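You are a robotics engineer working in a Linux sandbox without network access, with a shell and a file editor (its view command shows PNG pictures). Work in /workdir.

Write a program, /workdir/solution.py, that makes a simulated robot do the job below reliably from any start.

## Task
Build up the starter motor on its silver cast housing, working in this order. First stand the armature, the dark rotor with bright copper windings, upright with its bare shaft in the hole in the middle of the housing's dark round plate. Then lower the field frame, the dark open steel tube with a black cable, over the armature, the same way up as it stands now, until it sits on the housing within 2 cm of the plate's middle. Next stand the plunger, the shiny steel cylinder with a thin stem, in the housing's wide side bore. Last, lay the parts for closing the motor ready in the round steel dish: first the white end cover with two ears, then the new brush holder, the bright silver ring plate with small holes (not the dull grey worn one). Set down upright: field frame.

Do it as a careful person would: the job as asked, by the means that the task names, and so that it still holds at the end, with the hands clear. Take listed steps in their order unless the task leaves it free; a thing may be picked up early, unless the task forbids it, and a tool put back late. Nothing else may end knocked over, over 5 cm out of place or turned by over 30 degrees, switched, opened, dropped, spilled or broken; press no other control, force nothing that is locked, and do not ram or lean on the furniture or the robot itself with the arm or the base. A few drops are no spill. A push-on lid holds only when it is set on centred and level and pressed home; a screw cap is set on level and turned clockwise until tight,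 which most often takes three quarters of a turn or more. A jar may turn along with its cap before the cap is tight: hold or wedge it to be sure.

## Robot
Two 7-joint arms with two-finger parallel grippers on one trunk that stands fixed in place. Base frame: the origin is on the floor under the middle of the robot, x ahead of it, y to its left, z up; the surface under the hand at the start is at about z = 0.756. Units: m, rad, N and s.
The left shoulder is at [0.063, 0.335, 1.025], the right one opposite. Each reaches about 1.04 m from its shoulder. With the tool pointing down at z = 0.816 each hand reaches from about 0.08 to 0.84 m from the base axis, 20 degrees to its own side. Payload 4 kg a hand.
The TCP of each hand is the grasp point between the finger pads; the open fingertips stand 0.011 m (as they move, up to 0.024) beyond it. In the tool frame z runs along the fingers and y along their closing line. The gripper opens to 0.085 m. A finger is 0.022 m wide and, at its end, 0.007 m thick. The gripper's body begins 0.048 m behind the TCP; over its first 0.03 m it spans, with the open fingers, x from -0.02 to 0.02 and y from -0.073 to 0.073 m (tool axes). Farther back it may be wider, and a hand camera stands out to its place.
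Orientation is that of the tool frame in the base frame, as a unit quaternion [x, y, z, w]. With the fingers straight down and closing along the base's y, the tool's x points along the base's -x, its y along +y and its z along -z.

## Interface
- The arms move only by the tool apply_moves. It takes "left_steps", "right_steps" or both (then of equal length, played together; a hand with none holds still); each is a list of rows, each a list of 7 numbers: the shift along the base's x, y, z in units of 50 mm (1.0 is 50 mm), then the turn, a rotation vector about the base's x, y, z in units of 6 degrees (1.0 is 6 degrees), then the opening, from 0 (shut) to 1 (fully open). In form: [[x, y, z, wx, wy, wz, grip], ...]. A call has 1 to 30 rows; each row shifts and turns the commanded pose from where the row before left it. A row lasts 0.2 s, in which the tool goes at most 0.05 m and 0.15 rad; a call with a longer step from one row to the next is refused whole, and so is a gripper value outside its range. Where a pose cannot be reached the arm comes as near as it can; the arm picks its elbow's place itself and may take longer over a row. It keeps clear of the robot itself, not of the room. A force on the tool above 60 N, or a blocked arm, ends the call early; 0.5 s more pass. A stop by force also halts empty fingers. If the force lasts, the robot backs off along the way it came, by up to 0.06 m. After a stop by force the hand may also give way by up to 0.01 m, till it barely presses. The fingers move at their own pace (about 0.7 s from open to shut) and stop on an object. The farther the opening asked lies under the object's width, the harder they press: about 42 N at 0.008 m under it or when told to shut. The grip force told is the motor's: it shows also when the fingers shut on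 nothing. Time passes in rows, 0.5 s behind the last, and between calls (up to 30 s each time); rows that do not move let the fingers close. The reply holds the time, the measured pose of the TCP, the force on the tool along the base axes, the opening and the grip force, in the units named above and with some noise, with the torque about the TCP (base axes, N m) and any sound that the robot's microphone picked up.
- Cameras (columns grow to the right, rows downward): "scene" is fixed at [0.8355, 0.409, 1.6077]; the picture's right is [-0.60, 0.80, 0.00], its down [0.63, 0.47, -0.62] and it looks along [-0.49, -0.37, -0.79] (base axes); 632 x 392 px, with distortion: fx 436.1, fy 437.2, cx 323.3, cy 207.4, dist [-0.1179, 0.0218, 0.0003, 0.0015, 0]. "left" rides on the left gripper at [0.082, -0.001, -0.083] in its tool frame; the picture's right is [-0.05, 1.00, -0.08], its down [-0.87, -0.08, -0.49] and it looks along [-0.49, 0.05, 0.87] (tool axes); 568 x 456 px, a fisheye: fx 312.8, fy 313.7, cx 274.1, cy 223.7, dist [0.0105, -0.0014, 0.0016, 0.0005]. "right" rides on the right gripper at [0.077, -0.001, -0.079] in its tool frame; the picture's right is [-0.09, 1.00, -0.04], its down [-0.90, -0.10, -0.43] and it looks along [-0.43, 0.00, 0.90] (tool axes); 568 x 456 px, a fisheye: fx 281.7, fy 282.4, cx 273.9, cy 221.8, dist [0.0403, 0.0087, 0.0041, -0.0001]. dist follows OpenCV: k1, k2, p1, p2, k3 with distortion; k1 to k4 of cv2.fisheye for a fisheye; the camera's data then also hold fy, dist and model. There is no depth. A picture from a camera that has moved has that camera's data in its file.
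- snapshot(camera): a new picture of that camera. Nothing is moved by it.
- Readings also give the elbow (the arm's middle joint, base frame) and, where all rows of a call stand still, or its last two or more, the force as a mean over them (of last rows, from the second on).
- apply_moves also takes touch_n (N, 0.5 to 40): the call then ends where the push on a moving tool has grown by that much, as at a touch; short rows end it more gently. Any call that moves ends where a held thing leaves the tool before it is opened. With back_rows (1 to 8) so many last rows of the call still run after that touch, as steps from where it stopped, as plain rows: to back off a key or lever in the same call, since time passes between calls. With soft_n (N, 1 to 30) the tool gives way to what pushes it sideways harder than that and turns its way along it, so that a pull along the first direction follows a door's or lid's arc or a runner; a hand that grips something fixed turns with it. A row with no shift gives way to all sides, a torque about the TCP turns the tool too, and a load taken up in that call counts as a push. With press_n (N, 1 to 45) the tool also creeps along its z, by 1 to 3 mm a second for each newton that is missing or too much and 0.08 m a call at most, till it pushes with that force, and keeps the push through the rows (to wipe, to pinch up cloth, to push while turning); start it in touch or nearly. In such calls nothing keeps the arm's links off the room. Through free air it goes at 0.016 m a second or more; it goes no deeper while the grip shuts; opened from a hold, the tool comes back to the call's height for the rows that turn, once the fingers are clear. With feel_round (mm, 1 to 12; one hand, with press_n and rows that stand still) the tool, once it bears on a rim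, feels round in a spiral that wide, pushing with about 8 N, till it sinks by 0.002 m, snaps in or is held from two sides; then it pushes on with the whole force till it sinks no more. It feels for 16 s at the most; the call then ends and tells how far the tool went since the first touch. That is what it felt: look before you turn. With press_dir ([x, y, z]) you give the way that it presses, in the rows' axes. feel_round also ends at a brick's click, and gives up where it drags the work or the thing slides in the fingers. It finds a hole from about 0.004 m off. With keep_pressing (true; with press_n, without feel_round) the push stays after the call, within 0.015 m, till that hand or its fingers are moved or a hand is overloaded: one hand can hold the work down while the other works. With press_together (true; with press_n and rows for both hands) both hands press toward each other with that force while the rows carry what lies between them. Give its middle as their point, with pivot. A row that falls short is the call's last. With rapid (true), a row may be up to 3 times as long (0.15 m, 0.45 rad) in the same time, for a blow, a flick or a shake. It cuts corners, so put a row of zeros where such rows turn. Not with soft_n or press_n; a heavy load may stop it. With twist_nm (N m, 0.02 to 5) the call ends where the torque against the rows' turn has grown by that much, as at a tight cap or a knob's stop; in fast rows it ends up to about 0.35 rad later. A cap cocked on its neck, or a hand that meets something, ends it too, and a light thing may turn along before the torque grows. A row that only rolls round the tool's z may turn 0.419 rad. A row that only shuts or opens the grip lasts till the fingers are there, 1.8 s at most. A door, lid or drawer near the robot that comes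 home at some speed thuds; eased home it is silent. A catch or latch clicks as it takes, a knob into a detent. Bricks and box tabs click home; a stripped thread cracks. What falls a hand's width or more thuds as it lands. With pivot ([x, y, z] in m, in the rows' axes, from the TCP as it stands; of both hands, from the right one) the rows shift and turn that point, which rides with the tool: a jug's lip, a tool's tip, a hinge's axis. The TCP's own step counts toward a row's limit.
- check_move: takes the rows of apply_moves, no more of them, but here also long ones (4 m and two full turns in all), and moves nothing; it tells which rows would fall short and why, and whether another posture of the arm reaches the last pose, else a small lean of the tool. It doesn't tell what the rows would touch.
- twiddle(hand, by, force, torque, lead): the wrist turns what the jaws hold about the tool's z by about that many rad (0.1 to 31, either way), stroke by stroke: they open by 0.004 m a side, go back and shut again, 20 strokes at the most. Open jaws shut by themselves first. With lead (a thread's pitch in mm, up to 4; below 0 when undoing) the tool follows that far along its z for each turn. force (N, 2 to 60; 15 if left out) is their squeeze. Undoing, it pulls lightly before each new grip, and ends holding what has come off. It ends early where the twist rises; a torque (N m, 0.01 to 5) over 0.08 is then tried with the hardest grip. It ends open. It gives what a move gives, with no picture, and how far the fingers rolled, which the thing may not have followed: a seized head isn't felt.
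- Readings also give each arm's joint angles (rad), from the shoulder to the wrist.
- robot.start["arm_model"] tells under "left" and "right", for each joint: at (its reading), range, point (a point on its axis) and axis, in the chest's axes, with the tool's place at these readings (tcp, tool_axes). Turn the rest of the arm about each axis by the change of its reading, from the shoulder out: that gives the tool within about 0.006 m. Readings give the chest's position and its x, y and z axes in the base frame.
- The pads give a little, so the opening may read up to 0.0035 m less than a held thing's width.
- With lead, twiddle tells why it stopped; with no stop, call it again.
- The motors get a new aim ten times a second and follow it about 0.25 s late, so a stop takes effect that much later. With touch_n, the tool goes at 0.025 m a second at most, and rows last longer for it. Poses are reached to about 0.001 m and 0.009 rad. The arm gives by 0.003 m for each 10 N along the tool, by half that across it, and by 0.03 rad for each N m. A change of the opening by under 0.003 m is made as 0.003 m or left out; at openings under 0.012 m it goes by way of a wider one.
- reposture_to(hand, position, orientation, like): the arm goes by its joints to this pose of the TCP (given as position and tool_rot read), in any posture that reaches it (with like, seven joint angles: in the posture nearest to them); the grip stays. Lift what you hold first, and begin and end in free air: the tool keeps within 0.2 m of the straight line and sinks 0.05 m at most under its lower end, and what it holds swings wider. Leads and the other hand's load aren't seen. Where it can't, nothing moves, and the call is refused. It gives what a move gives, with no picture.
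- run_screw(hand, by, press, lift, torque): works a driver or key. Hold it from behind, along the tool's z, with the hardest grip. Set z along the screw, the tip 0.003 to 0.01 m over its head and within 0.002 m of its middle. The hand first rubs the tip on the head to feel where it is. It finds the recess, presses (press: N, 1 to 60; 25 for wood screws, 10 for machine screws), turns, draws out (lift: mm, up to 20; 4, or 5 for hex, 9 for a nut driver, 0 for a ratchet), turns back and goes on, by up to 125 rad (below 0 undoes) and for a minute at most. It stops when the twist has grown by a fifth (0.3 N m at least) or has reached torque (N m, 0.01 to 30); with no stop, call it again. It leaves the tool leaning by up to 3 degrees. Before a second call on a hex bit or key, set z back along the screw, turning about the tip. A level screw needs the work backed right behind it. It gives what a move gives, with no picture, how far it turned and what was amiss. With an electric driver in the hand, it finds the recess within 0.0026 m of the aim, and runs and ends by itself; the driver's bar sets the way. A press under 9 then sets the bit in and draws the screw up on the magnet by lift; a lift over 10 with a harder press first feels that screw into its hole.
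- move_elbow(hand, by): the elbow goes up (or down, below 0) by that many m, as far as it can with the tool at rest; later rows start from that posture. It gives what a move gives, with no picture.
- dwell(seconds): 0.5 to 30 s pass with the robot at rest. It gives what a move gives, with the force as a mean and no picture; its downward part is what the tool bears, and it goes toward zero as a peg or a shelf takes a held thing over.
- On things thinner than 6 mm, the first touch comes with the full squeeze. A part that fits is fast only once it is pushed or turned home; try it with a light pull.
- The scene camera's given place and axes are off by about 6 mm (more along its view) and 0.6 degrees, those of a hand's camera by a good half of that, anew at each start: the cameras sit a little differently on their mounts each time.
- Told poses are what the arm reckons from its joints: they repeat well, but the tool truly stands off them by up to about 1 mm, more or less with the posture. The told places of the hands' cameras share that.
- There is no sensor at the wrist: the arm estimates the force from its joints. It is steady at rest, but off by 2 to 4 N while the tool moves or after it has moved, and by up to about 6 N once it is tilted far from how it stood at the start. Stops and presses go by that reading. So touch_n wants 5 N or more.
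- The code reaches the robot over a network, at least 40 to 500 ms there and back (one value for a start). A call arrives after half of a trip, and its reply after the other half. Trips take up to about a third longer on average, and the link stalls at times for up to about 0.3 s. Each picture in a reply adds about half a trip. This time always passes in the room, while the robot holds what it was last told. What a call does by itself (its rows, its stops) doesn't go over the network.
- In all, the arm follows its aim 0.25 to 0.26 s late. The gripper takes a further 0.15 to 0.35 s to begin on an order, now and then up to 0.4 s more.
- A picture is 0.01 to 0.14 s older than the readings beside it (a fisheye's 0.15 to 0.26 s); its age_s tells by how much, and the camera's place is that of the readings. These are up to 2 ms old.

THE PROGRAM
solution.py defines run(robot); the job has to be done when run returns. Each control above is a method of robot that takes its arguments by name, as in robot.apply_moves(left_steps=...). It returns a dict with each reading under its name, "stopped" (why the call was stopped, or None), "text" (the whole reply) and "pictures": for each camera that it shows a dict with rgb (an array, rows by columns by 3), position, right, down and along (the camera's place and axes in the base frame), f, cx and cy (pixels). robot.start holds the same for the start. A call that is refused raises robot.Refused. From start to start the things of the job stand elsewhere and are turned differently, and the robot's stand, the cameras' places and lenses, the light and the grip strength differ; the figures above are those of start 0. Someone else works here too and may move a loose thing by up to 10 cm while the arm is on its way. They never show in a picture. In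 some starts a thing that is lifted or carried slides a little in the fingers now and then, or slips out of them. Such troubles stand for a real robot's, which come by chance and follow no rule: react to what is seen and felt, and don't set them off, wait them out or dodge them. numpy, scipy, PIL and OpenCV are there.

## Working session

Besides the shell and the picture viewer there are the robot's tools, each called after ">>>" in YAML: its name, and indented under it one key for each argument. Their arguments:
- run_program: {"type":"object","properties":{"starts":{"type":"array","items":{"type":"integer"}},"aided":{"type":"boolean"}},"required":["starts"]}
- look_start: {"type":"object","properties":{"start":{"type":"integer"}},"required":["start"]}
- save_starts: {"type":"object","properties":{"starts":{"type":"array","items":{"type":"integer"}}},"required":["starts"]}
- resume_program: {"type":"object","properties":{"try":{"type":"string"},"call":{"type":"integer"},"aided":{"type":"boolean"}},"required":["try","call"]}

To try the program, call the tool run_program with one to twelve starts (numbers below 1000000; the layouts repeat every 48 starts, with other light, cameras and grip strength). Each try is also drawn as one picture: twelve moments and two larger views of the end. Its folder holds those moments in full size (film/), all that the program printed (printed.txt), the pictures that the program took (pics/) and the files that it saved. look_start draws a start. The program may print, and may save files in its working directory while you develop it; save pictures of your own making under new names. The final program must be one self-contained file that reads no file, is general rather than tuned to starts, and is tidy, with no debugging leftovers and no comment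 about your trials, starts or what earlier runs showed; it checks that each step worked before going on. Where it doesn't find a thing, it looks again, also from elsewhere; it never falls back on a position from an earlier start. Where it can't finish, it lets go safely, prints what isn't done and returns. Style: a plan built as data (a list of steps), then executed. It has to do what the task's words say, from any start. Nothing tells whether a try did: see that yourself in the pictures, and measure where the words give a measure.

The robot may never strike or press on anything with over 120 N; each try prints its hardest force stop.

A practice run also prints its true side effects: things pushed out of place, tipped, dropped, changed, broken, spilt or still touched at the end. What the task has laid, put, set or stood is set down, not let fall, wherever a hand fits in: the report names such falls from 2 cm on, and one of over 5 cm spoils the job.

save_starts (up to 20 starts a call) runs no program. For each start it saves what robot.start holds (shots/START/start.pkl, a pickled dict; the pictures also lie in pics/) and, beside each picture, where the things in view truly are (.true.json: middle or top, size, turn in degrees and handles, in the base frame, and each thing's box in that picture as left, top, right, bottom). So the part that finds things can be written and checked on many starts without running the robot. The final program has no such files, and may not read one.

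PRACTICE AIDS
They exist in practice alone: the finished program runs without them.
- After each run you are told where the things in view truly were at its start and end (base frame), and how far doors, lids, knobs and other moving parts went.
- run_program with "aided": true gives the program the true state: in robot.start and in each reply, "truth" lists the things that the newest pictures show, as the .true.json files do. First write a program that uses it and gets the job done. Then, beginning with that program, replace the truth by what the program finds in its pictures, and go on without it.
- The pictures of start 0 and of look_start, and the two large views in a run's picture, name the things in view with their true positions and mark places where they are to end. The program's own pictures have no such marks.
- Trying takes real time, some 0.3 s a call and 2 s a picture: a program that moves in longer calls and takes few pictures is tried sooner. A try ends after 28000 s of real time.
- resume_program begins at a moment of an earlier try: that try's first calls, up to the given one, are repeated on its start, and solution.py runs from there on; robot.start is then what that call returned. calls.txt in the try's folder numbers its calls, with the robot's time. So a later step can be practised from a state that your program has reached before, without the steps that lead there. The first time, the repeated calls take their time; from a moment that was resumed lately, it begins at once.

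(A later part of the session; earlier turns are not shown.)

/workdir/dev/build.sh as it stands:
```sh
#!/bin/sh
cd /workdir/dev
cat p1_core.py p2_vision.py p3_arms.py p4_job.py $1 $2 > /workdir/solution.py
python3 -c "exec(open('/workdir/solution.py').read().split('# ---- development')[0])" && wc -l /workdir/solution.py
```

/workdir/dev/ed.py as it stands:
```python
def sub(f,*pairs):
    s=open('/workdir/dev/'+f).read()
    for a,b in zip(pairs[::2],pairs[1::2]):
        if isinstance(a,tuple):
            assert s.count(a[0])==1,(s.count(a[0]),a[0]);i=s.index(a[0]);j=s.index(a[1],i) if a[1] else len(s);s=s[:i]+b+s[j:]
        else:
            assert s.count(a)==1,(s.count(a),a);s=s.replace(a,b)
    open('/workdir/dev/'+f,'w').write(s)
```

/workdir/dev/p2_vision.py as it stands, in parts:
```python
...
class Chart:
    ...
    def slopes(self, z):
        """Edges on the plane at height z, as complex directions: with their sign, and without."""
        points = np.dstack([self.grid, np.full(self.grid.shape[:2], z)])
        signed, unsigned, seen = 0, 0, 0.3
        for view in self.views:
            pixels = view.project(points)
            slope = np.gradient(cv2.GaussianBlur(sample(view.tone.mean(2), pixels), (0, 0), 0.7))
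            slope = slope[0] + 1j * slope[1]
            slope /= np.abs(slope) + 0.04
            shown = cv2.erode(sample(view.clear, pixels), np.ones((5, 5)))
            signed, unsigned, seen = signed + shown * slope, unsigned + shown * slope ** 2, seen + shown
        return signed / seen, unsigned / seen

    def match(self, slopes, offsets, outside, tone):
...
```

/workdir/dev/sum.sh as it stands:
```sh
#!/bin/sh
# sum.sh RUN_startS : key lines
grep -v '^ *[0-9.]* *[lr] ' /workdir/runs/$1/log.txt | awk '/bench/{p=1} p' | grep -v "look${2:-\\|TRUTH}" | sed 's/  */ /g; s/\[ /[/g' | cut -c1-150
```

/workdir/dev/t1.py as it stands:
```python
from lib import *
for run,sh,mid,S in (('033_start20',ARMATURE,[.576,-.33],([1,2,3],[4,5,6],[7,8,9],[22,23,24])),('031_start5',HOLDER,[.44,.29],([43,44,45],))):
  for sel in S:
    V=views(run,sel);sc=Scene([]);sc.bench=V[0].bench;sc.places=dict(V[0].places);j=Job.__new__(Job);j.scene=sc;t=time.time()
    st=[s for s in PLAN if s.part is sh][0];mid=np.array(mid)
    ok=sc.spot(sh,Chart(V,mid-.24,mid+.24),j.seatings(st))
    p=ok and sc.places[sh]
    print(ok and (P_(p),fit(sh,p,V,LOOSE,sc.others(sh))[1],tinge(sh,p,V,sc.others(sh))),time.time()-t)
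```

>>> resume_program:
  try: "028_start20"
  call: 149
  aided: true

```text
start 20: the program ran to its end; ended at 465 s after 110 calls; force stops 0; side effects: none; picture: runs/034_start20/film.png
truly, at the start (base frame, m): armature middle [0.576, -0.396, 0.864], turned 177.0 degrees; housing bearing bore top [0.546, -0.154, 0.799], turned -92.0 degrees; field frame middle [0.561, 0.066, 0.826], turned -158.0 degrees; field frame seat top [0.546, -0.154, 0.841], turned -92.0 degrees; solenoid plunger middle [0.411, -0.246, 0.77], turned -91.0 degrees; plunger bore top [0.507, -0.046, 0.777], turned -92.0 degrees; end cover middle [0.635, 0.26, 0.778], turned -97.0 degrees; screw dish top [0.429, 0.355, 0.773], turned -78.0 degrees; brush holder middle [0.389, -0.141, 0.768], turned 169.0 degrees; field lead middle [0.498, 0.084, 0.8]; number two carbon brush middle [0.385, -0.161, 0.767], slid to -0.0 (shut 0.0, open 0.007); drive housing middle [0.53, -0.107, 0.802], turned -92.0 degrees; number three carbon brush middle [0.409, -0.145, 0.767], slid to -0.0 (shut 0.0, open 0.007); steel parts dish middle [0.429, 0.355, 0.78], turned -78.0 degrees; shift lever middle [0.51, -0.056, 0.793], turned to -0.0 degrees (shut 0.0, open 25.0)
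truly, at the end (base frame, m): armature middle [0.544, -0.153, 0.904], turned -146.0 degrees; housing bearing bore top [0.544, -0.153, 0.799], turned -94.0 degrees; field frame middle [0.535, -0.149, 0.908], turned 155.0 degrees; field frame seat top [0.544, -0.153, 0.841], turned -94.0 degrees; solenoid plunger middle [0.411, -0.246, 0.77], turned -91.0 degrees; plunger bore top [0.508, -0.043, 0.777], turned -94.0 degrees; end cover middle [0.635, 0.26, 0.778], turned -97.0 degrees; screw dish top [0.429, 0.355, 0.773], turned -78.0 degrees; brush holder middle [0.389, -0.141, 0.768], turned 169.0 degrees; empty pail middle [0.491, 0.701, 0.876], turned 57.0 degrees; empty pail handle middle [0.532, 0.765, 0.906], turned to -0.0 degrees (shut 0.0, open 236.0); steel parts dish middle [0.429, 0.355, 0.78], turned -78.0 degrees
truly, parts that move: number two carbon brush slides from 0 (shut) to 7 (open) mm: -0 at the start, -0 to -0 on the way, -0 at the end; number three carbon brush slides from 0 (shut) to 7 (open) mm: -0 at the start, -0 to -0 on the way, -0 at the end; shift lever turns from 0 (shut) to 25 (open) degrees: -0 at the start, -0 to -0 on the way, -0 at the end; empty pail handle turns from 0 (shut) to 236 (open) degrees: -0 at the start, -0 to -0 on the way, -0 at the end; number four carbon brush slides from 0 (shut) to 7 (open) mm: -0 at the start, -0 to -0 on the way, -0 at the end; number one carbon brush slides from 0 (shut) to 7 (open) mm: -0 at the start, -0 to -0 on the way, -0 at the end
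stand the armature in the hole of the housing's plate: the armature is not where it was
done: stand the armature in the hole of the housing's plate
done: lower the field frame over the armature
```

```bash
cd /workdir/dev; ./sum.sh 034_start20 " " | grep -v "frame seat" | head -40 | cut -c1-140
```

```text
 262.6 bench 0.7588316442906574
 262.6 STEP 0 armature call 2
 273.2 GRIP armature right 184 0 [575.8 -395.7 955.7] z[0. 0. -57.3] x-0 1.1s
 273.2 TROUBLE the armature is not where it was [0.07]
 273.2 SEARCH armature
 285.7 settle armature [557. -175.2 857. ] z[6.1 -51.4 -24.6] x100 [0.61, 0.58, 0.48, 0.48, 0.47, 0.46] 2.6s
 285.7 TRUTH armature [0.568, -0.269, 0.813] -168.0 114 [0.738, 0.888]
 299.7 GRIP armature right 118 -75 [568.7 -284.5 810.3] z[8.8 37.7 -42.2] x-79 0.2s
 299.7 confirm armature [0.61] [-0.7 0.8 0. ]
 299.7 TRUTH armature [0.568, -0.269, 0.813] -168.0 114 [0.738, 0.888]
 326.4 confirm housing [0.7] [-1.2 3.1 -0. ]
 326.4 hold [-113.6 0.2 36.7] z[55.3 0. -15.1] x46 -> [-115. 0.3 39.1] z[55. 0.1 -16.2] x44 [0.76, 0.74, 0.71, 0.6, 0.6, 0.53]
 326.4 TRUTH armature [0.546, -0.154, 0.976] -146.0 1 [0.87, 1.082]
 326.4 pilot [0. 0. 0.] [0.87] seat [545.6 -151.5 758.8]
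 344.8 confirm housing [0.72] [-0.8 -0.9 0. ]
 344.8 hold [-115. 0.3 39.1] z[55. 0.1 -16.2] x44 -> [-115.5 -0.1 38.7] z[54.9 0.1 -16.4] x44 [0.61, 0.59, 0.59, 0.53, 0.49, 0.48]
 344.8 TRUTH armature [0.544, -0.153, 0.948] -146.0 0 [0.842, 1.053]
 344.8 pilot [-0.8 -0. 0. ] [0.72] seat [544.8 -152.4 758.8]
 370.3 settle armature [545.4 -155.5 798.1] z[-0.3 0.8 57.3] x-44 [0.71, 0.47, 0.42, 0.42, 0.39, 0.38] 0.4s
 370.3 TRUTH armature [0.544, -0.153, 0.904] -146.0 0 [0.799, 1.01]
 370.3 ERROR armature 0.28
 370.3 STEP 1 field frame call 62
 391.3 GRIP field frame left 105 -48 [565.7 68.7 866.4] z[42.3 5.2 -38.3] x7 0.4s
 391.3 confirm field frame [0.68] [0.3 -0.3 0. ]
 391.3 TRUTH field frame [0.561, 0.066, 0.826] -158.0 0 [0.759, 0.894]
 415.9 confirm housing [0.66] [-0.5 -0.8 0. ]
 415.9 hold [-77.8 0.4 74.7] z[42.5 0.1 -38.4] x-165 -> [-74.1 0.5 85.3] z[38.5 0.1 -42.5] x-166 [0.67, 0.67, 0.64, 0.64, 0.47, 0.46]
 415.9 TRUTH field frame [0.539, -0.151, 1.108] 148.0 5 [1.036, 1.18]
 420.5 confirm housing [0.71] [0. 0.1 0. ]
 420.5 hold [-74.1 0.5 85.3] z[38.5 0.1 -42.5] x-166 -> [-74.9 -0. 86.2] z[38.8 0.1 -42.2] x-166 [0.77, 0.76, 0.68, 0.52, 0.48, 0.47]
 420.5 TRUTH field frame [0.537, -0.149, 1.087] 147.0 1 [1.019, 1.155]
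 442.0 hold [-74.9 -0. 86.2] z[38.8 0.1 -42.2] x-166 -> [-79.5 0.4 92.1] z[38.1 0.1 -42.8] x-167 [0.7, 0.7, 0.69, 0.69, 0.63, 0.63]
 442.0 TRUTH field frame [0.535, -0.149, 0.909] 155.0 1 [0.841, 0.977]
 453.9 settle field frame [543.5 -154.5 841.1] z[-0.1 1. 57.3] x120 [0.73, 0.47, 0.45, 0.41, 0.4, 0.39] 0.4s
 453.9 TRUTH field frame [0.535, -0.149, 0.908] 155.0 0 [0.841, 0.976]
 453.9 ERROR field frame 0.13
 464.6 END
```

```bash
cd /workdir/dev; python - <<'E'
from ed import sub
sub('p2_vision.py','''        return signed / seen, unsigned / seen
''','''        return np.array([signed, unsigned]) * (seen > 2) / seen
''','''        """Edges on the plane at height z, as complex directions: with their sign, and without."""''',
'''        """Edges on the plane at height z, where two views show it, as complex directions: with sign, and without."""''')
E
python t1.py; ./build.sh p9_debug.py
```

```text
('[ 556.3 -173.3  857.6] z[  6.2 -51.7 -23.9] x101', 0.578877386941966, np.float64(0.25447168350219723)) 3.003664493560791
('[ 556.6 -174.4  855.5] z[  6.2 -52.3 -22.7] x101', 0.5858087222015202, np.float64(0.2645664453506471)) 2.9180171489715576
('[ 555.4 -175.   862. ] z[  6.6 -51.5 -24.3] x98', 0.6307578657348922, np.float64(0.2255634784698486)) 2.6903162002563477
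False 2.716303825378418
('[431.  197.3 770.4] z[  0.    0.  -57.3] x-21', 0.8734273289009322, np.float64(4.637628221511841)) 4.146031618118286
1453 /workdir/solution.py
```

>>> run_program:
  starts: [97,98,100,102,103,105,106,107]
  aided: true

```text
start 97: the program ran to its end; ended at 501 s after 219 calls; force stops 0; side effects: none; picture: runs/035_start97/film.png
truly, at the start (base frame, m): armature middle [0.489, -0.387, 0.87], turned 131.0 degrees; housing bearing bore top [0.516, -0.132, 0.804], turned -96.0 degrees; field frame middle [0.53, 0.108, 0.832], turned 80.0 degrees; field frame seat top [0.516, -0.132, 0.846], turned -96.0 degrees; solenoid plunger middle [0.374, -0.213, 0.776], turned -95.0 degrees; end cover middle [0.622, 0.277, 0.783], turned -106.0 degrees; screw dish top [0.448, 0.347, 0.778], turned 118.0 degrees; brush holder middle [0.408, 0.121, 0.774], turned -143.0 degrees; drive housing middle [0.503, -0.083, 0.807], turned -96.0 degrees; field lead middle [0.579, 0.151, 0.806]; number three carbon brush middle [0.425, 0.133, 0.773], slid to -0.0 (shut 0.0, open 0.007); number four carbon brush middle [0.395, 0.138, 0.773], slid to -0.0 (shut 0.0, open 0.007); shift lever middle [0.486, -0.031, 0.799], turned to -0.0 degrees (shut 0.0, open 25.0); steel parts dish middle [0.448, 0.347, 0.785], turned 118.0 degrees
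truly, at the end (base frame, m): armature middle [0.516, -0.132, 0.91], turned 147.0 degrees; housing bearing bore top [0.516, -0.132, 0.804], turned -96.0 degrees; field frame middle [0.523, -0.127, 0.914], turned 37.0 degrees; field frame seat top [0.516, -0.132, 0.846], turned -96.0 degrees; solenoid plunger middle [0.484, -0.021, 0.833], turned -73.0 degrees; end cover middle [0.438, 0.364, 0.797], turned -136.0 degrees; screw dish top [0.448, 0.347, 0.778], turned 118.0 degrees; brush holder middle [0.463, 0.322, 0.804], turned -169.0 degrees; empty pail middle [0.554, 0.672, 0.882], turned 82.0 degrees; empty pail handle middle [0.564, 0.747, 0.912], turned to -0.0 degrees (shut 0.0, open 236.0); number four carbon brush middle [0.463, 0.342, 0.812], slid to -0.0 (shut 0.0, open 0.007); number one carbon brush middle [0.444, 0.319, 0.812], slid to -0.0 (shut 0.0, open 0.007); steel parts dish middle [0.448, 0.347, 0.785], turned 118.0 degrees; number three carbon brush middle [0.482, 0.327, 0.796], slid to -0.0 (shut 0.0, open 0.007); number two carbon brush middle [0.463, 0.304, 0.795], slid to -0.0 (shut 0.0, open 0.007); foil seal middle [0.693, -0.453, 0.834], its own corners [[0.685, -0.416, 0.833], [0.665, -0.479, 0.834], [0.701, -0.49, 0.833], [0.721, -0.428, 0.834]], 100% lying open
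truly, parts that move: number three carbon brush slides from 0 (shut) to 7 (open) mm: -0 at the start, -0 to -0 on the way, -0 at the end; number four carbon brush slides from 0 (shut) to 7 (open) mm: -0 at the start, -0 to -0 on the way, -0 at the end; shift lever turns from 0 (shut) to 25 (open) degrees: -0 at the start, -0 to -0 on the way, -0 at the end; number two carbon brush slides from 0 (shut) to 7 (open) mm: -0 at the start, -0 to -0 on the way, -0 at the end; number one carbon brush slides from 0 (shut) to 7 (open) mm: -0 at the start, -0 to -0 on the way, -0 at the end; empty pail handle turns from 0 (shut) to 236 (open) degrees: -0 at the start, -0 to -0 on the way, -0 at the end; scrap pail handle turns from 0 (shut) to 236 (open) degrees: -0 at the start, -0 to -0 on the way, -0 at the end
done: stand the armature in the hole of the housing's plate
lower the field frame over the armature: the field frame finds nothing to rest on
done: lower the field frame over the armature
done: stand the plunger in the side bore
done: lay the end cover in the dish
done: lay the new brush holder in the dish

start 98: the program ran to its end; ended at 433 s after 212 calls; force stops 0; side effects: none; picture: runs/035_start98/film.png
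truly, at the start (base frame, m): armature middle [0.491, -0.474, 0.861], turned 11.0 degrees; housing bearing bore top [0.601, -0.178, 0.795], turned -95.0 degrees; field frame middle [0.641, 0.096, 0.823], turned -95.0 degrees; field frame seat top [0.601, -0.178, 0.837], turned -95.0 degrees; solenoid plunger middle [0.46, -0.261, 0.767], turned -94.0 degrees; plunger bore top [0.568, -0.068, 0.773], turned -95.0 degrees; end cover middle [0.722, 0.231, 0.774], turned -100.0 degrees; screw dish top [0.528, 0.337, 0.769], turned -135.0 degrees; brush holder middle [0.503, 0.03, 0.765], turned -50.0 degrees; field lead middle [0.595, 0.05, 0.797]; number one carbon brush middle [0.517, 0.014, 0.764], slid to -0.0 (shut 0.0, open 0.007); steel parts dish middle [0.528, 0.337, 0.776], turned -135.0 degrees; drive housing middle [0.588, -0.13, 0.798], turned -95.0 degrees
truly, at the end (base frame, m): armature middle [0.601, -0.178, 0.901], turned 56.0 degrees; housing bearing bore top [0.601, -0.178, 0.795], turned -95.0 degrees; field frame middle [0.606, -0.185, 0.905], turned -50.0 degrees; field frame seat top [0.601, -0.178, 0.837], turned -95.0 degrees; solenoid plunger middle [0.569, -0.068, 0.824], turned -73.0 degrees; plunger bore top [0.568, -0.068, 0.773], turned -95.0 degrees; end cover middle [0.518, 0.354, 0.788], turned -136.0 degrees; screw dish top [0.528, 0.337, 0.769], turned -135.0 degrees; brush holder middle [0.542, 0.312, 0.795], turned -97.0 degrees; empty pail middle [0.599, 0.6, 0.878], turned 67.0 degrees; empty pail handle middle [0.629, 0.674, 0.909], turned to -0.0 degrees (shut 0.0, open 236.0); number three carbon brush middle [0.544, 0.331, 0.804], slid to -0.0 (shut 0.0, open 0.007); number four carbon brush middle [0.523, 0.311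, 0.803], slid to -0.0 (shut 0.0, open 0.007); steel parts dish middle [0.528, 0.337, 0.776], turned -135.0 degrees; field lead middle [0.607, -0.25, 0.878]; number two carbon brush middle [0.561, 0.314, 0.786], slid to -0.0 (shut 0.0, open 0.007)
truly, parts that move: number one carbon brush slides from 0 (shut) to 7 (open) mm: -0 at the start, -0 to -0 on the way, -0 at the end; number two carbon brush slides from 0 (shut) to 7 (open) mm: -0 at the start, -0 to -0 on the way, -0 at the end; shift lever turns from 0 (shut) to 25 (open) degrees: -0 at the start, -0 to -0 on the way, -0 at the end; number four carbon brush slides from 0 (shut) to 7 (open) mm: -0 at the start, -0 to -0 on the way, -0 at the end; number three carbon brush slides from 0 (shut) to 7 (open) mm: -0 at the start, -0 to -0 on the way, -0 at the end; empty pail handle turns from 0 (shut) to 236 (open) degrees: -0 at the start, -0 to -0 on the way, -0 at the end
done: stand the armature in the hole of the housing's plate
done: lower the field frame over the armature
done: stand the plunger in the side bore
done: lay the end cover in the dish
done: lay the new brush holder in the dish

start 100: the program ran to its end; ended at 517 s after 233 calls; force stops 0; side effects: none; picture: runs/035_start100/film.png
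truly, at the start (base frame, m): armature middle [0.474, -0.498, 0.871], turned -6.0 degrees; housing bearing bore top [0.541, -0.194, 0.806], turned -96.0 degrees; field frame middle [0.597, 0.068, 0.833], turned -148.0 degrees; field frame seat top [0.541, -0.194, 0.848], turned -96.0 degrees; solenoid plunger middle [0.399, -0.275, 0.777], turned -95.0 degrees; plunger bore top [0.509, -0.083, 0.784], turned -96.0 degrees; end cover middle [0.647, 0.194, 0.785], turned 0.0 degrees; screw dish top [0.469, 0.304, 0.78], turned 162.0 degrees; brush holder middle [0.42, 0.071, 0.775], turned 120.0 degrees; field lead middle [0.532, 0.075, 0.807]; number four carbon brush middle [0.438, 0.081, 0.774], slid to -0.0 (shut 0.0, open 0.007); number one carbon brush middle [0.41, 0.089, 0.774], slid to -0.0 (shut 0.0, open 0.007); steel parts dish middle [0.469, 0.304, 0.787], turned 162.0 degrees; drive housing middle [0.528, -0.146, 0.809], turned -96.0 degrees; shift lever middle [0.512, -0.093, 0.8], turned to -0.0 degrees (shut 0.0, open 25.0)
truly, at the end (base frame, m): armature middle [0.541, -0.194, 0.911], turned 24.0 degrees; housing bearing bore top [0.541, -0.194, 0.806], turned -96.0 degrees; field frame middle [0.545, -0.201, 0.915], turned -64.0 degrees; field frame seat top [0.541, -0.194, 0.848], turned -96.0 degrees; solenoid plunger middle [0.509, -0.083, 0.835], turned -74.0 degrees; plunger bore top [0.51, -0.083, 0.784], turned -96.0 degrees; end cover middle [0.458, 0.322, 0.799], turned 15.0 degrees; screw dish top [0.468, 0.306, 0.78], turned 163.0 degrees; brush holder middle [0.482, 0.282, 0.806], turned 86.0 degrees; empty pail middle [0.572, 0.629, 0.881], turned 49.0 degrees; empty pail handle middle [0.621, 0.686, 0.91], turned to -0.0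 degrees (shut 0.0, open 236.0); field lead middle [0.531, -0.264, 0.888]; number one carbon brush middle [0.483, 0.301, 0.814], slid to -0.0 (shut 0.0, open 0.007); number two carbon brush middle [0.463, 0.279, 0.814], slid to -0.0 (shut 0.0, open 0.007); steel parts dish middle [0.468, 0.306, 0.787], turned 163.0 degrees; number four carbon brush middle [0.501, 0.285, 0.796], slid to -0.0 (shut 0.0, open 0.007)
truly, parts that move: number four carbon brush slides from 0 (shut) to 7 (open) mm: -0 at the start, -0 to -0 on the way, -0 at the end; number one carbon brush slides from 0 (shut) to 7 (open) mm: -0 at the start, -0 to -0 on the way, -0 at the end; shift lever turns from 0 (shut) to 25 (open) degrees: -0 at the start, -0 to -0 on the way, -0 at the end; number two carbon brush slides from 0 (shut) to 7 (open) mm: -0 at the start, -0 to -0 on the way, -0 at the end; number three carbon brush slides from 0 (shut) to 7 (open) mm: -0 at the start, -0 to -0 on the way, -0 at the end; empty pail handle turns from 0 (shut) to 236 (open) degrees: -0 at the start, -0 to -0 on the way, -0 at the end
done: stand the armature in the hole of the housing's plate
done: lower the field frame over the armature
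done: stand the plunger in the side bore
done: lay the end cover in the dish
done: lay the new brush holder in the dish

start 102: the program ran to its end; ended at 531 s after 271 calls; force stops 0; side effects: none; picture: runs/035_start102/film.png
truly, at the start (base frame, m): armature middle [0.488, -0.393, 0.872], turned 38.0 degrees; housing bearing bore top [0.564, -0.141, 0.806], turned -96.0 degrees; field frame middle [0.605, 0.077, 0.834], turned 166.0 degrees; field frame seat top [0.564, -0.141, 0.848], turned -96.0 degrees; solenoid plunger middle [0.421, -0.222, 0.778], turned -95.0 degrees; end cover middle [0.681, 0.263, 0.785], turned -81.0 degrees; screw dish top [0.516, 0.396, 0.78], turned 42.0 degrees; brush holder middle [0.43, 0.104, 0.776], turned 70.0 degrees; drive housing middle [0.551, -0.093, 0.809], turned -96.0 degrees; field lead middle [0.565, 0.129, 0.808]; shift lever middle [0.535, -0.041, 0.801], turned to -0.0 degrees (shut 0.0, open 25.0); number one carbon brush middle [0.437, 0.124, 0.775], slid to -0.0 (shut 0.0, open 0.007); steel parts dish middle [0.516, 0.396, 0.787], turned 42.0 degrees
truly, at the end (base frame, m): armature middle [0.564, -0.141, 0.912], turned 67.0 degrees; housing bearing bore top [0.564, -0.141, 0.806], turned -96.0 degrees; field frame middle [0.557, -0.145, 0.916], turned -148.0 degrees; field frame seat top [0.564, -0.141, 0.848], turned -96.0 degrees; solenoid plunger middle [0.532, -0.031, 0.835], turned -73.0 degrees; plunger bore top [0.531, -0.031, 0.784], turned -96.0 degrees; end cover middle [0.507, 0.413, 0.799], turned 16.0 degrees; screw dish top [0.516, 0.396, 0.78], turned 42.0 degrees; brush holder middle [0.53, 0.372, 0.809], turned 31.0 degrees; empty pail middle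 [0.592, 0.694, 0.893], turned 60.0 degrees; number two carbon brush middle [0.521, 0.388, 0.82], slid to -0.0 (shut 0.0, open 0.007); number three carbon brush middle [0.512, 0.362, 0.808], slid to -0.0 (shut 0.0, open 0.007); number one carbon brush middle [0.548, 0.384, 0.808], slid to -0.0 (shut 0.0, open 0.007); empty pail handle middle [0.633, 0.766, 0.925], turned to -0.0 degrees (shut 0.0, open 236.0); steel parts dish middle [0.516, 0.396, 0.787], turned 42.0 degrees; number four carbon brush middle [0.539, 0.358, 0.797], slid to -0.0 (shut 0.0, open 0.007)
truly, parts that move: shift lever turns from 0 (shut) to 25 (open) degrees: -0 at the start, -0 to -0 on the way, -0 at the end; number one carbon brush slides from 0 (shut) to 7 (open) mm: -0 at the start, -0 to -0 on the way, -0 at the end; number four carbon brush slides from 0 (shut) to 7 (open) mm: -0 at the start, -0 to -0 on the way, -0 at the end; number two carbon brush slides from 0 (shut) to 7 (open) mm: -0 at the start, -0 to -0 on the way, -0 at the end; number three carbon brush slides from 0 (shut) to 7 (open) mm: -0 at the start, -0 to -0 on the way, -0 at the end; empty pail handle turns from 0 (shut) to 236 (open) degrees: -0 at the start, -0 to -0 on the way, -0 at the end
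done: stand the armature in the hole of the housing's plate
done: lower the field frame over the armature
done: stand the plunger in the side bore
lay the end cover in the dish: the fingers did not close on the end cover
lay the end cover in the dish: stopped in row 6 (left hand): the held thing left the tool; the commanded pose is now the measured one
done: lay the end cover in the dish
lay the new brush holder in the dish: the brush holder has slipped from the fingers
done: lay the new brush holder in the dish

start 103: the program ran to its end; ended at 620 s after 278 calls; force stops 0; side effects: none; picture: runs/035_start103/film.png
truly, at the start (base frame, m): armature middle [0.505, -0.396, 0.872], turned -65.0 degrees; housing bearing bore top [0.535, -0.042, 0.807], turned -87.0 degrees; field frame middle [0.548, 0.189, 0.834], turned -168.0 degrees; field frame seat top [0.535, -0.042, 0.849], turned -87.0 degrees; solenoid plunger middle [0.407, -0.143, 0.778], turned -86.0 degrees; end cover middle [0.605, 0.345, 0.786], turned -105.0 degrees; screw dish top [0.407, 0.433, 0.781], turned 71.0 degrees; brush holder middle [0.371, 0.238, 0.776], turned -59.0 degrees; drive housing middle [0.515, 0.004, 0.81], turned -87.0 degrees; shift lever middle [0.49, 0.053, 0.802], turned to -0.0 degrees (shut 0.0, open 25.0); field lead middle [0.49, 0.218, 0.808]; number two carbon brush middle [0.389, 0.249, 0.775], slid to -0.0 (shut 0.0, open 0.007); number three carbon brush middle [0.36, 0.256, 0.775], slid to -0.0 (shut 0.0, open 0.007); steel parts dish middle [0.407, 0.433, 0.788], turned 71.0 degrees; six by eighty-five millimetre hex bolt middle [0.741, -0.2, 0.771], turned 80.0 degrees
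truly, at the end (base frame, m): armature middle [0.535, -0.042, 0.912], turned -16.0 degrees; housing bearing bore top [0.535, -0.041, 0.807], turned -87.0 degrees; field frame middle [0.537, -0.035, 0.916], turned 68.0 degrees; field frame seat top [0.535, -0.041, 0.849], turned -87.0 degrees; solenoid plunger middle [0.486, 0.065, 0.836], turned -66.0 degrees; plunger bore top [0.487, 0.063, 0.785], turned -87.0 degrees; end cover middle [0.397, 0.451, 0.8], turned -135.0 degrees; screw dish top [0.407, 0.433, 0.781], turned 71.0 degrees; brush holder middle [0.42, 0.409, 0.807], turned -126.0 degrees; empty pail handle middle [0.383, 0.775, 0.918], turned to -0.0 degrees (shut 0.0, open 236.0); number three carbon brush middle [0.431, 0.425, 0.815], slid to -0.0 (shut 0.0, open 0.007); number four carbon brush middle [0.403, 0.417, 0.815], slid to -0.0 (shut 0.0, open 0.007); empty pail middle [0.455, 0.745, 0.887], turned 157.0 degrees; number two carbon brush middle [0.438, 0.402, 0.797], slid to -0.0 (shut 0.0, open 0.007); number one carbon brush middle [0.409, 0.394, 0.797], slid to -0.0 (shut 0.0, open 0.007); steel parts dish middle [0.407, 0.433, 0.788], turned 71.0 degrees
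truly, parts that move: shift lever turns from 0 (shut) to 25 (open) degrees: -0 at the start, -0 to -0 on the way, -0 at the end; number two carbon brush slides from 0 (shut) to 7 (open) mm: -0 at the start, -0 to -0 on the way, -0 at the end; number three carbon brush slides from 0 (shut) to 7 (open) mm: -0 at the start, -0 to -0 on the way, -0 at the end; number four carbon brush slides from 0 (shut) to 7 (open) mm: -0 at the start, -0 to -0 on the way, -0 at the end; empty pail handle turns from 0 (shut) to 236 (open) degrees: -0 at the start, -0 to -0 on the way, -0 at the end; number one carbon brush slides from 0 (shut) to 7 (open) mm: -0 at the start, -0 to -0 on the way, -0 at the end
stand the armature in the hole of the housing's plate: the armature has slipped from the fingers
done: stand the armature in the hole of the housing's plate
done: lower the field frame over the armature
done: stand the plunger in the side bore
done: lay the end cover in the dish
lay the new brush holder in the dish: stopped in row 7 (left hand): the held thing left the tool; the commanded pose is now the measured one
lay the new brush holder in the dish: the fingers did not close on the brush holder
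done: lay the new brush holder in the dish

start 105: the program ran to its end; ended at 419 s after 209 calls; force stops 0; side effects: none; picture: runs/035_start105/film.png
truly, at the start (base frame, m): armature middle [0.613, -0.383, 0.86], turned 158.0 degrees; housing bearing bore top [0.547, -0.042, 0.794], turned -84.0 degrees; field frame middle [0.521, 0.206, 0.822], turned 100.0 degrees; field frame seat top [0.547, -0.042, 0.836], turned -84.0 degrees; solenoid plunger middle [0.426, -0.151, 0.766], turned -82.0 degrees; end cover middle [0.398, 0.305, 0.773], turned 175.0 degrees; screw dish top [0.348, 0.453, 0.768], turned -164.0 degrees; brush holder middle [0.365, 0.188, 0.764], turned -93.0 degrees; field lead middle [0.553, 0.263, 0.796]; number three carbon brush middle [0.367, 0.208, 0.763], slid to -0.0 (shut 0.0, open 0.007); drive housing middle [0.524, 0.003, 0.797], turned -84.0 degrees; shift lever middle [0.497, 0.051, 0.789], turned to -0.0 degrees (shut 0.0, open 25.0); steel parts dish middle [0.348, 0.453, 0.775], turned -164.0 degrees
truly, at the end (base frame, m): armature middle [0.547, -0.041, 0.9], turned -157.0 degrees; housing bearing bore top [0.547, -0.042, 0.794], turned -84.0 degrees; field frame middle [0.555, -0.039, 0.904], turned 24.0 degrees; field frame seat top [0.547, -0.042, 0.836], turned -84.0 degrees; solenoid plunger middle [0.493, 0.06, 0.823], turned -61.0 degrees; plunger bore top [0.492, 0.06, 0.772], turned -84.0 degrees; end cover middle [0.338, 0.47, 0.787], turned -166.0 degrees; screw dish top [0.348, 0.453, 0.768], turned -165.0 degrees; brush holder middle [0.362, 0.428, 0.797], turned -140.0 degrees; empty pail middle [0.436, 0.709, 0.883], turned 101.0 degrees; number four carbon brush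 middle [0.349, 0.442, 0.807], slid to -0.0 (shut 0.0, open 0.007); number three carbon brush middle [0.378, 0.442, 0.799], slid to -0.0 (shut 0.0, open 0.007); number one carbon brush middle [0.345, 0.416, 0.794], slid to -0.0 (shut 0.0, open 0.007); number two carbon brush middle [0.374, 0.416, 0.785], slid to -0.0 (shut 0.0, open 0.007); steel parts dish middle [0.348, 0.453, 0.775], turned -165.0 degrees; nut driver middle [0.57, 0.503, 0.768], turned -120.0 degrees
truly, parts that move: number three carbon brush slides from 0 (shut) to 7 (open) mm: -0 at the start, -0 to -0 on the way, -0 at the end; shift lever turns from 0 (shut) to 25 (open) degrees: -0 at the start, -0 to -0 on the way, -0 at the end; empty pail handle turns from 0 (shut) to 236 (open) degrees: -0 at the start, -0 to -0 on the way, -0 at the end; number four carbon brush slides from 0 (shut) to 7 (open) mm: -0 at the start, -0 to -0 on the way, -0 at the end; number one carbon brush slides from 0 (shut) to 7 (open) mm: -0 at the start, -0 to -0 on the way, -0 at the end; number two carbon brush slides from 0 (shut) to 7 (open) mm: -0 at the start, -0 to -0 on the way, -0 at the end
done: stand the armature in the hole of the housing's plate
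done: lower the field frame over the armature
done: stand the plunger in the side bore
done: lay the end cover in the dish
lay the new brush holder in the dish: the fingers did not close on the brush holder
done: lay the new brush holder in the dish

start 106: the program ran to its end; ended at 410 s after 196 calls; force stops 1, the hardest at 92 N; side effects: none; picture: runs/035_start106/film.png
truly, at the start (base frame, m): armature middle [0.548, -0.314, 0.872], turned -156.0 degrees; housing bearing bore top [0.594, -0.126, 0.807], turned -91.0 degrees; field frame middle [0.602, 0.248, 0.834], turned 85.0 degrees; field frame seat top [0.594, -0.126, 0.849], turned -91.0 degrees; solenoid plunger middle [0.461, -0.22, 0.778], turned -89.0 degrees; plunger bore top [0.552, -0.018, 0.785], turned -91.0 degrees; end cover middle [0.488, 0.427, 0.786], turned 165.0 degrees; screw dish top [0.459, 0.246, 0.781], turned -77.0 degrees; brush holder middle [0.467, 0.088, 0.776], turned -109.0 degrees; steel parts dish middle [0.459, 0.246, 0.788], turned -77.0 degrees; number three carbon brush middle [0.474, 0.108, 0.775], slid to -0.0 (shut 0.0, open 0.007); drive housing middle [0.577, -0.079, 0.81], turned -91.0 degrees; field lead middle [0.647, 0.296, 0.808]
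truly, at the end (base frame, m): armature middle [0.595, -0.126, 0.912], turned -140.0 degrees; housing bearing bore top [0.594, -0.126, 0.807], turned -91.0 degrees; field frame middle [0.602, -0.123, 0.916], turned 25.0 degrees; field frame seat top [0.594, -0.126, 0.849], turned -91.0 degrees; solenoid plunger middle [0.553, -0.018, 0.836], turned -67.0 degrees; plunger bore top [0.552, -0.018, 0.785], turned -91.0 degrees; end cover middle [0.447, 0.263, 0.8], turned -166.0 degrees; screw dish top [0.458, 0.247, 0.781], turned -78.0 degrees; brush holder middle [0.471, 0.222, 0.81], turned -154.0 degrees; empty pail handle middle [0.516, 0.685, 0.908], turned to -0.0 degrees (shut 0.0, open 236.0); empty pail middle [0.55, 0.62, 0.879], turned 118.0 degrees; number four carbon brush middle [0.463, 0.238, 0.82], slid to -0.0 (shut 0.0, open 0.007)
truly, parts that move: number three carbon brush slides from 0 (shut) to 7 (open) mm: -0 at the start, -0 to -0 on the way, -0 at the end; number two carbon brush slides from 0 (shut) to 7 (open) mm: -0 at the start, -0 to -0 on the way, -0 at the end; shift lever turns from 0 (shut) to 25 (open) degrees: -0 at the start, -0 to -0 on the way, -0 at the end; number four carbon brush slides from 0 (shut) to 7 (open) mm: -0 at the start, -0 to -0 on the way, -0 at the end; number one carbon brush slides from 0 (shut) to 7 (open) mm: -0 at the start, -0 to -0 on the way, -0 at the end; empty pail handle turns from 0 (shut) to 236 (open) degrees: -0 at the start, -0 to -0 on the way, -0 at the end
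done: stand the armature in the hole of the housing's plate
done: lower the field frame over the armature
done: stand the plunger in the side bore
lay the end cover in the dish: stopped in row 10 (left hand): the force on the tool passed its limit at 92 N (the readings are from after the stop); the commanded pose is now the measured one
done: lay the end cover in the dish
done: lay the new brush holder in the dish

start 107: the program ran to its end; ended at 461 s after 222 calls; force stops 0; side effects: none; picture: runs/035_start107/film.png
truly, at the start (base frame, m): armature middle [0.575, -0.35, 0.87], turned 137.0 degrees; housing bearing bore top [0.589, -0.085, 0.804], turned -84.0 degrees; field frame middle [0.558, 0.176, 0.832], turned 29.0 degrees; field frame seat top [0.589, -0.085, 0.846], turned -84.0 degrees; solenoid plunger middle [0.466, -0.193, 0.775], turned -83.0 degrees; end cover middle [0.642, 0.312, 0.783], turned 15.0 degrees; screw dish top [0.448, 0.336, 0.778], turned 178.0 degrees; brush holder middle [0.428, 0.138, 0.774], turned 20.0 degrees; drive housing middle [0.566, -0.04, 0.807], turned -84.0 degrees; number two carbon brush middle [0.421, 0.158, 0.773], slid to -0.0 (shut 0.0, open 0.007); number one carbon brush middle [0.448, 0.145, 0.773], slid to -0.0 (shut 0.0, open 0.007); steel parts dish middle [0.448, 0.336, 0.785], turned 178.0 degrees; field lead middle [0.623, 0.165, 0.806]
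truly, at the end (base frame, m): armature middle [0.596, -0.088, 0.91], turned 178.0 degrees; housing bearing bore top [0.596, -0.088, 0.804], turned -81.0 degrees; field frame middle [0.603, -0.094, 0.914], turned -40.0 degrees; field frame seat top [0.596, -0.088, 0.846], turned -81.0 degrees; solenoid plunger middle [0.538, 0.01, 0.833], turned -61.0 degrees; plunger bore top [0.537, 0.011, 0.782], turned -81.0 degrees; end cover middle [0.439, 0.354, 0.797], turned 16.0 degrees; screw dish top [0.448, 0.337, 0.778], turned 178.0 degrees; brush holder middle [0.462, 0.314, 0.804], turned -4.0 degrees; empty pail middle [0.456, 0.656, 0.89], turned 57.0 degrees; empty pail handle middle [0.5, 0.725, 0.922], turned to -0.0 degrees (shut 0.0, open 236.0); number two carbon brush middle [0.467, 0.333, 0.812], slid to -0.0 (shut 0.0, open 0.007); number three carbon brush middle [0.443, 0.316, 0.812], slid to -0.0 (shut 0.0, open 0.007); steel parts dish middle [0.448, 0.337, 0.785], turned 178.0 degrees; number one carbon brush middle [0.481, 0.313, 0.795], slid to -0.0 (shut 0.0, open 0.007); number four carbon brush middle [0.456, 0.297, 0.795], slid to -0.0 (shut 0.0, open 0.007)
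truly, parts that move: number two carbon brush slides from 0 (shut) to 7 (open) mm: -0 at the start, -0 to -0 on the way, -0 at the end; number one carbon brush slides from 0 (shut) to 7 (open) mm: -0 at the start, -0 to -0 on the way, -0 at the end; shift lever turns from 0 (shut) to 25 (open) degrees: -0 at the start, -0 to -0 on the way, -0 at the end; number three carbon brush slides from 0 (shut) to 7 (open) mm: -0 at the start, -0 to -0 on the way, -0 at the end; empty pail handle turns from 0 (shut) to 236 (open) degrees: -0 at the start, -0 to -0 on the way, -0 at the end; number four carbon brush slides from 0 (shut) to 7 (open) mm: -0 at the start, -0 to -0 on the way, -0 at the end
done: stand the armature in the hole of the housing's plate
done: lower the field frame over the armature
done: stand the plunger in the side bore
lay the end cover in the dish: the fingers did not close on the end cover
done: lay the end cover in the dish
done: lay the new brush holder in the dish
```

```bash
cd /workdir/dev; f() { grep -B$3 -A$4 "$2" ../runs/035_start$1/log.txt | grep -v "look" | sed 's/  */ /g; s/\[ /[/g; s/z\[[^]]*\] //; s/ e[0-9/]* / /' | cut -c1-135; echo; }; f 106 "TROUBLE stopped" 6 1; f 107 "TROUBLE the fingers" 8 0 | grep -v " l [45] .*w6[0-9]";  ./sum.sh 035_start107 " " | grep -A3 "TROUBLE the fingers" | tail -2; ./sum.sh 035_start106 " " | grep -A3 "TROUBLE stopped" | tail -2; for s in 102 103 105; do ./sum.sh 035_start$s " " | grep -B1 -A3 "TROUBLE the fingers" | grep "TRUTH"; grep -B1 "TROUBLE the fingers" ../runs/035_start$s/log.txt | grep -o " w[0-9.]* "; done
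```

```text
 302.4 STEP 3 end cover call 142
 308.4 r 18 [387.9 -534.8 1134.6] x-0 F [-1.7 0.8 -0.4] w85.1 
 314.3 l 19 [389.9 535.8 1134.6] x-0 F [0.1 -2.1 1.1] w50.8 
 317.7 l 13 [484.7 436.5 954.3] x-12 F [-1.1 0.3 -0.9] w63.6 stopped in row 10 (left hand): the force on the tool passed its limit at 9
 317.7 TROUBLE stopped in row 10 (left hand): the force on the tool passed its limit at 92 N (the readings are from after the stop); th
 320.9 l 11 [389.7 536.8 1136.7] x-0 F [-0.8 0.4 0.7] w64.5 

 329.8 confirm end cover [0.84] [-0.1 -0.7 -0. ]
 329.8 TRUTH end cover [0.642, 0.312, 0.783] 15.0 0 [0.764, 0.802]
 335.2 l 13 T [641.5 310.6 812.7] x15 F [0.3 0.3 1.5] w63.6 
 336.6 l 3 [642.5 311.2 811.7] x15 F [1. 1.6 0.1] w63.6 
 338.5 l 4 [642.5 311.2 811.8] x15 F [1.1 1.6 0. ] w41.6 
 340.4 l 4 [642.5 311.2 811.8] x15 F [1.2 1.6 0.1] w20.9 
 340.4 TROUBLE the fingers did not close on the end cover []

 360.0 settle end cover [651.5 393. 764.2] z[-0. 0. 57.3] x15 [0.84, 0.83, 0.83, 0.83, 0.83, 0.82] 4.8s
 360.0 TRUTH end cover [0.652, 0.392, 0.783] 16.0 0 [0.764, 0.802]
 324.7 confirm end cover [0.84] [-0. -1.2 -0. ]
 324.7 TRUTH end cover [0.488, 0.427, 0.786] 165.0 0 [0.767, 0.805]
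 315.6 TRUTH end cover [0.681, 0.263, 0.785] -81.0 0 [0.766, 0.804]
 343.4 TRUTH end cover [0.761, 0.3, 0.785] -79.0 0 [0.766, 0.804]
 w20.8 
 529.8 TRUTH brush holder [0.371, 0.239, 0.776] -58.0 0 [0.767, 0.786]
 563.7 TRUTH brush holder [0.371, 0.239, 0.776] -57.0 0 [0.767, 0.786]
 w70.8 
 341.4 TRUTH brush holder [0.365, 0.188, 0.764] -93.0 0 [0.754, 0.773]
 371.1 TRUTH brush holder [0.365, 0.187, 0.764] -93.0 0 [0.754, 0.773]
 w70.8 
```

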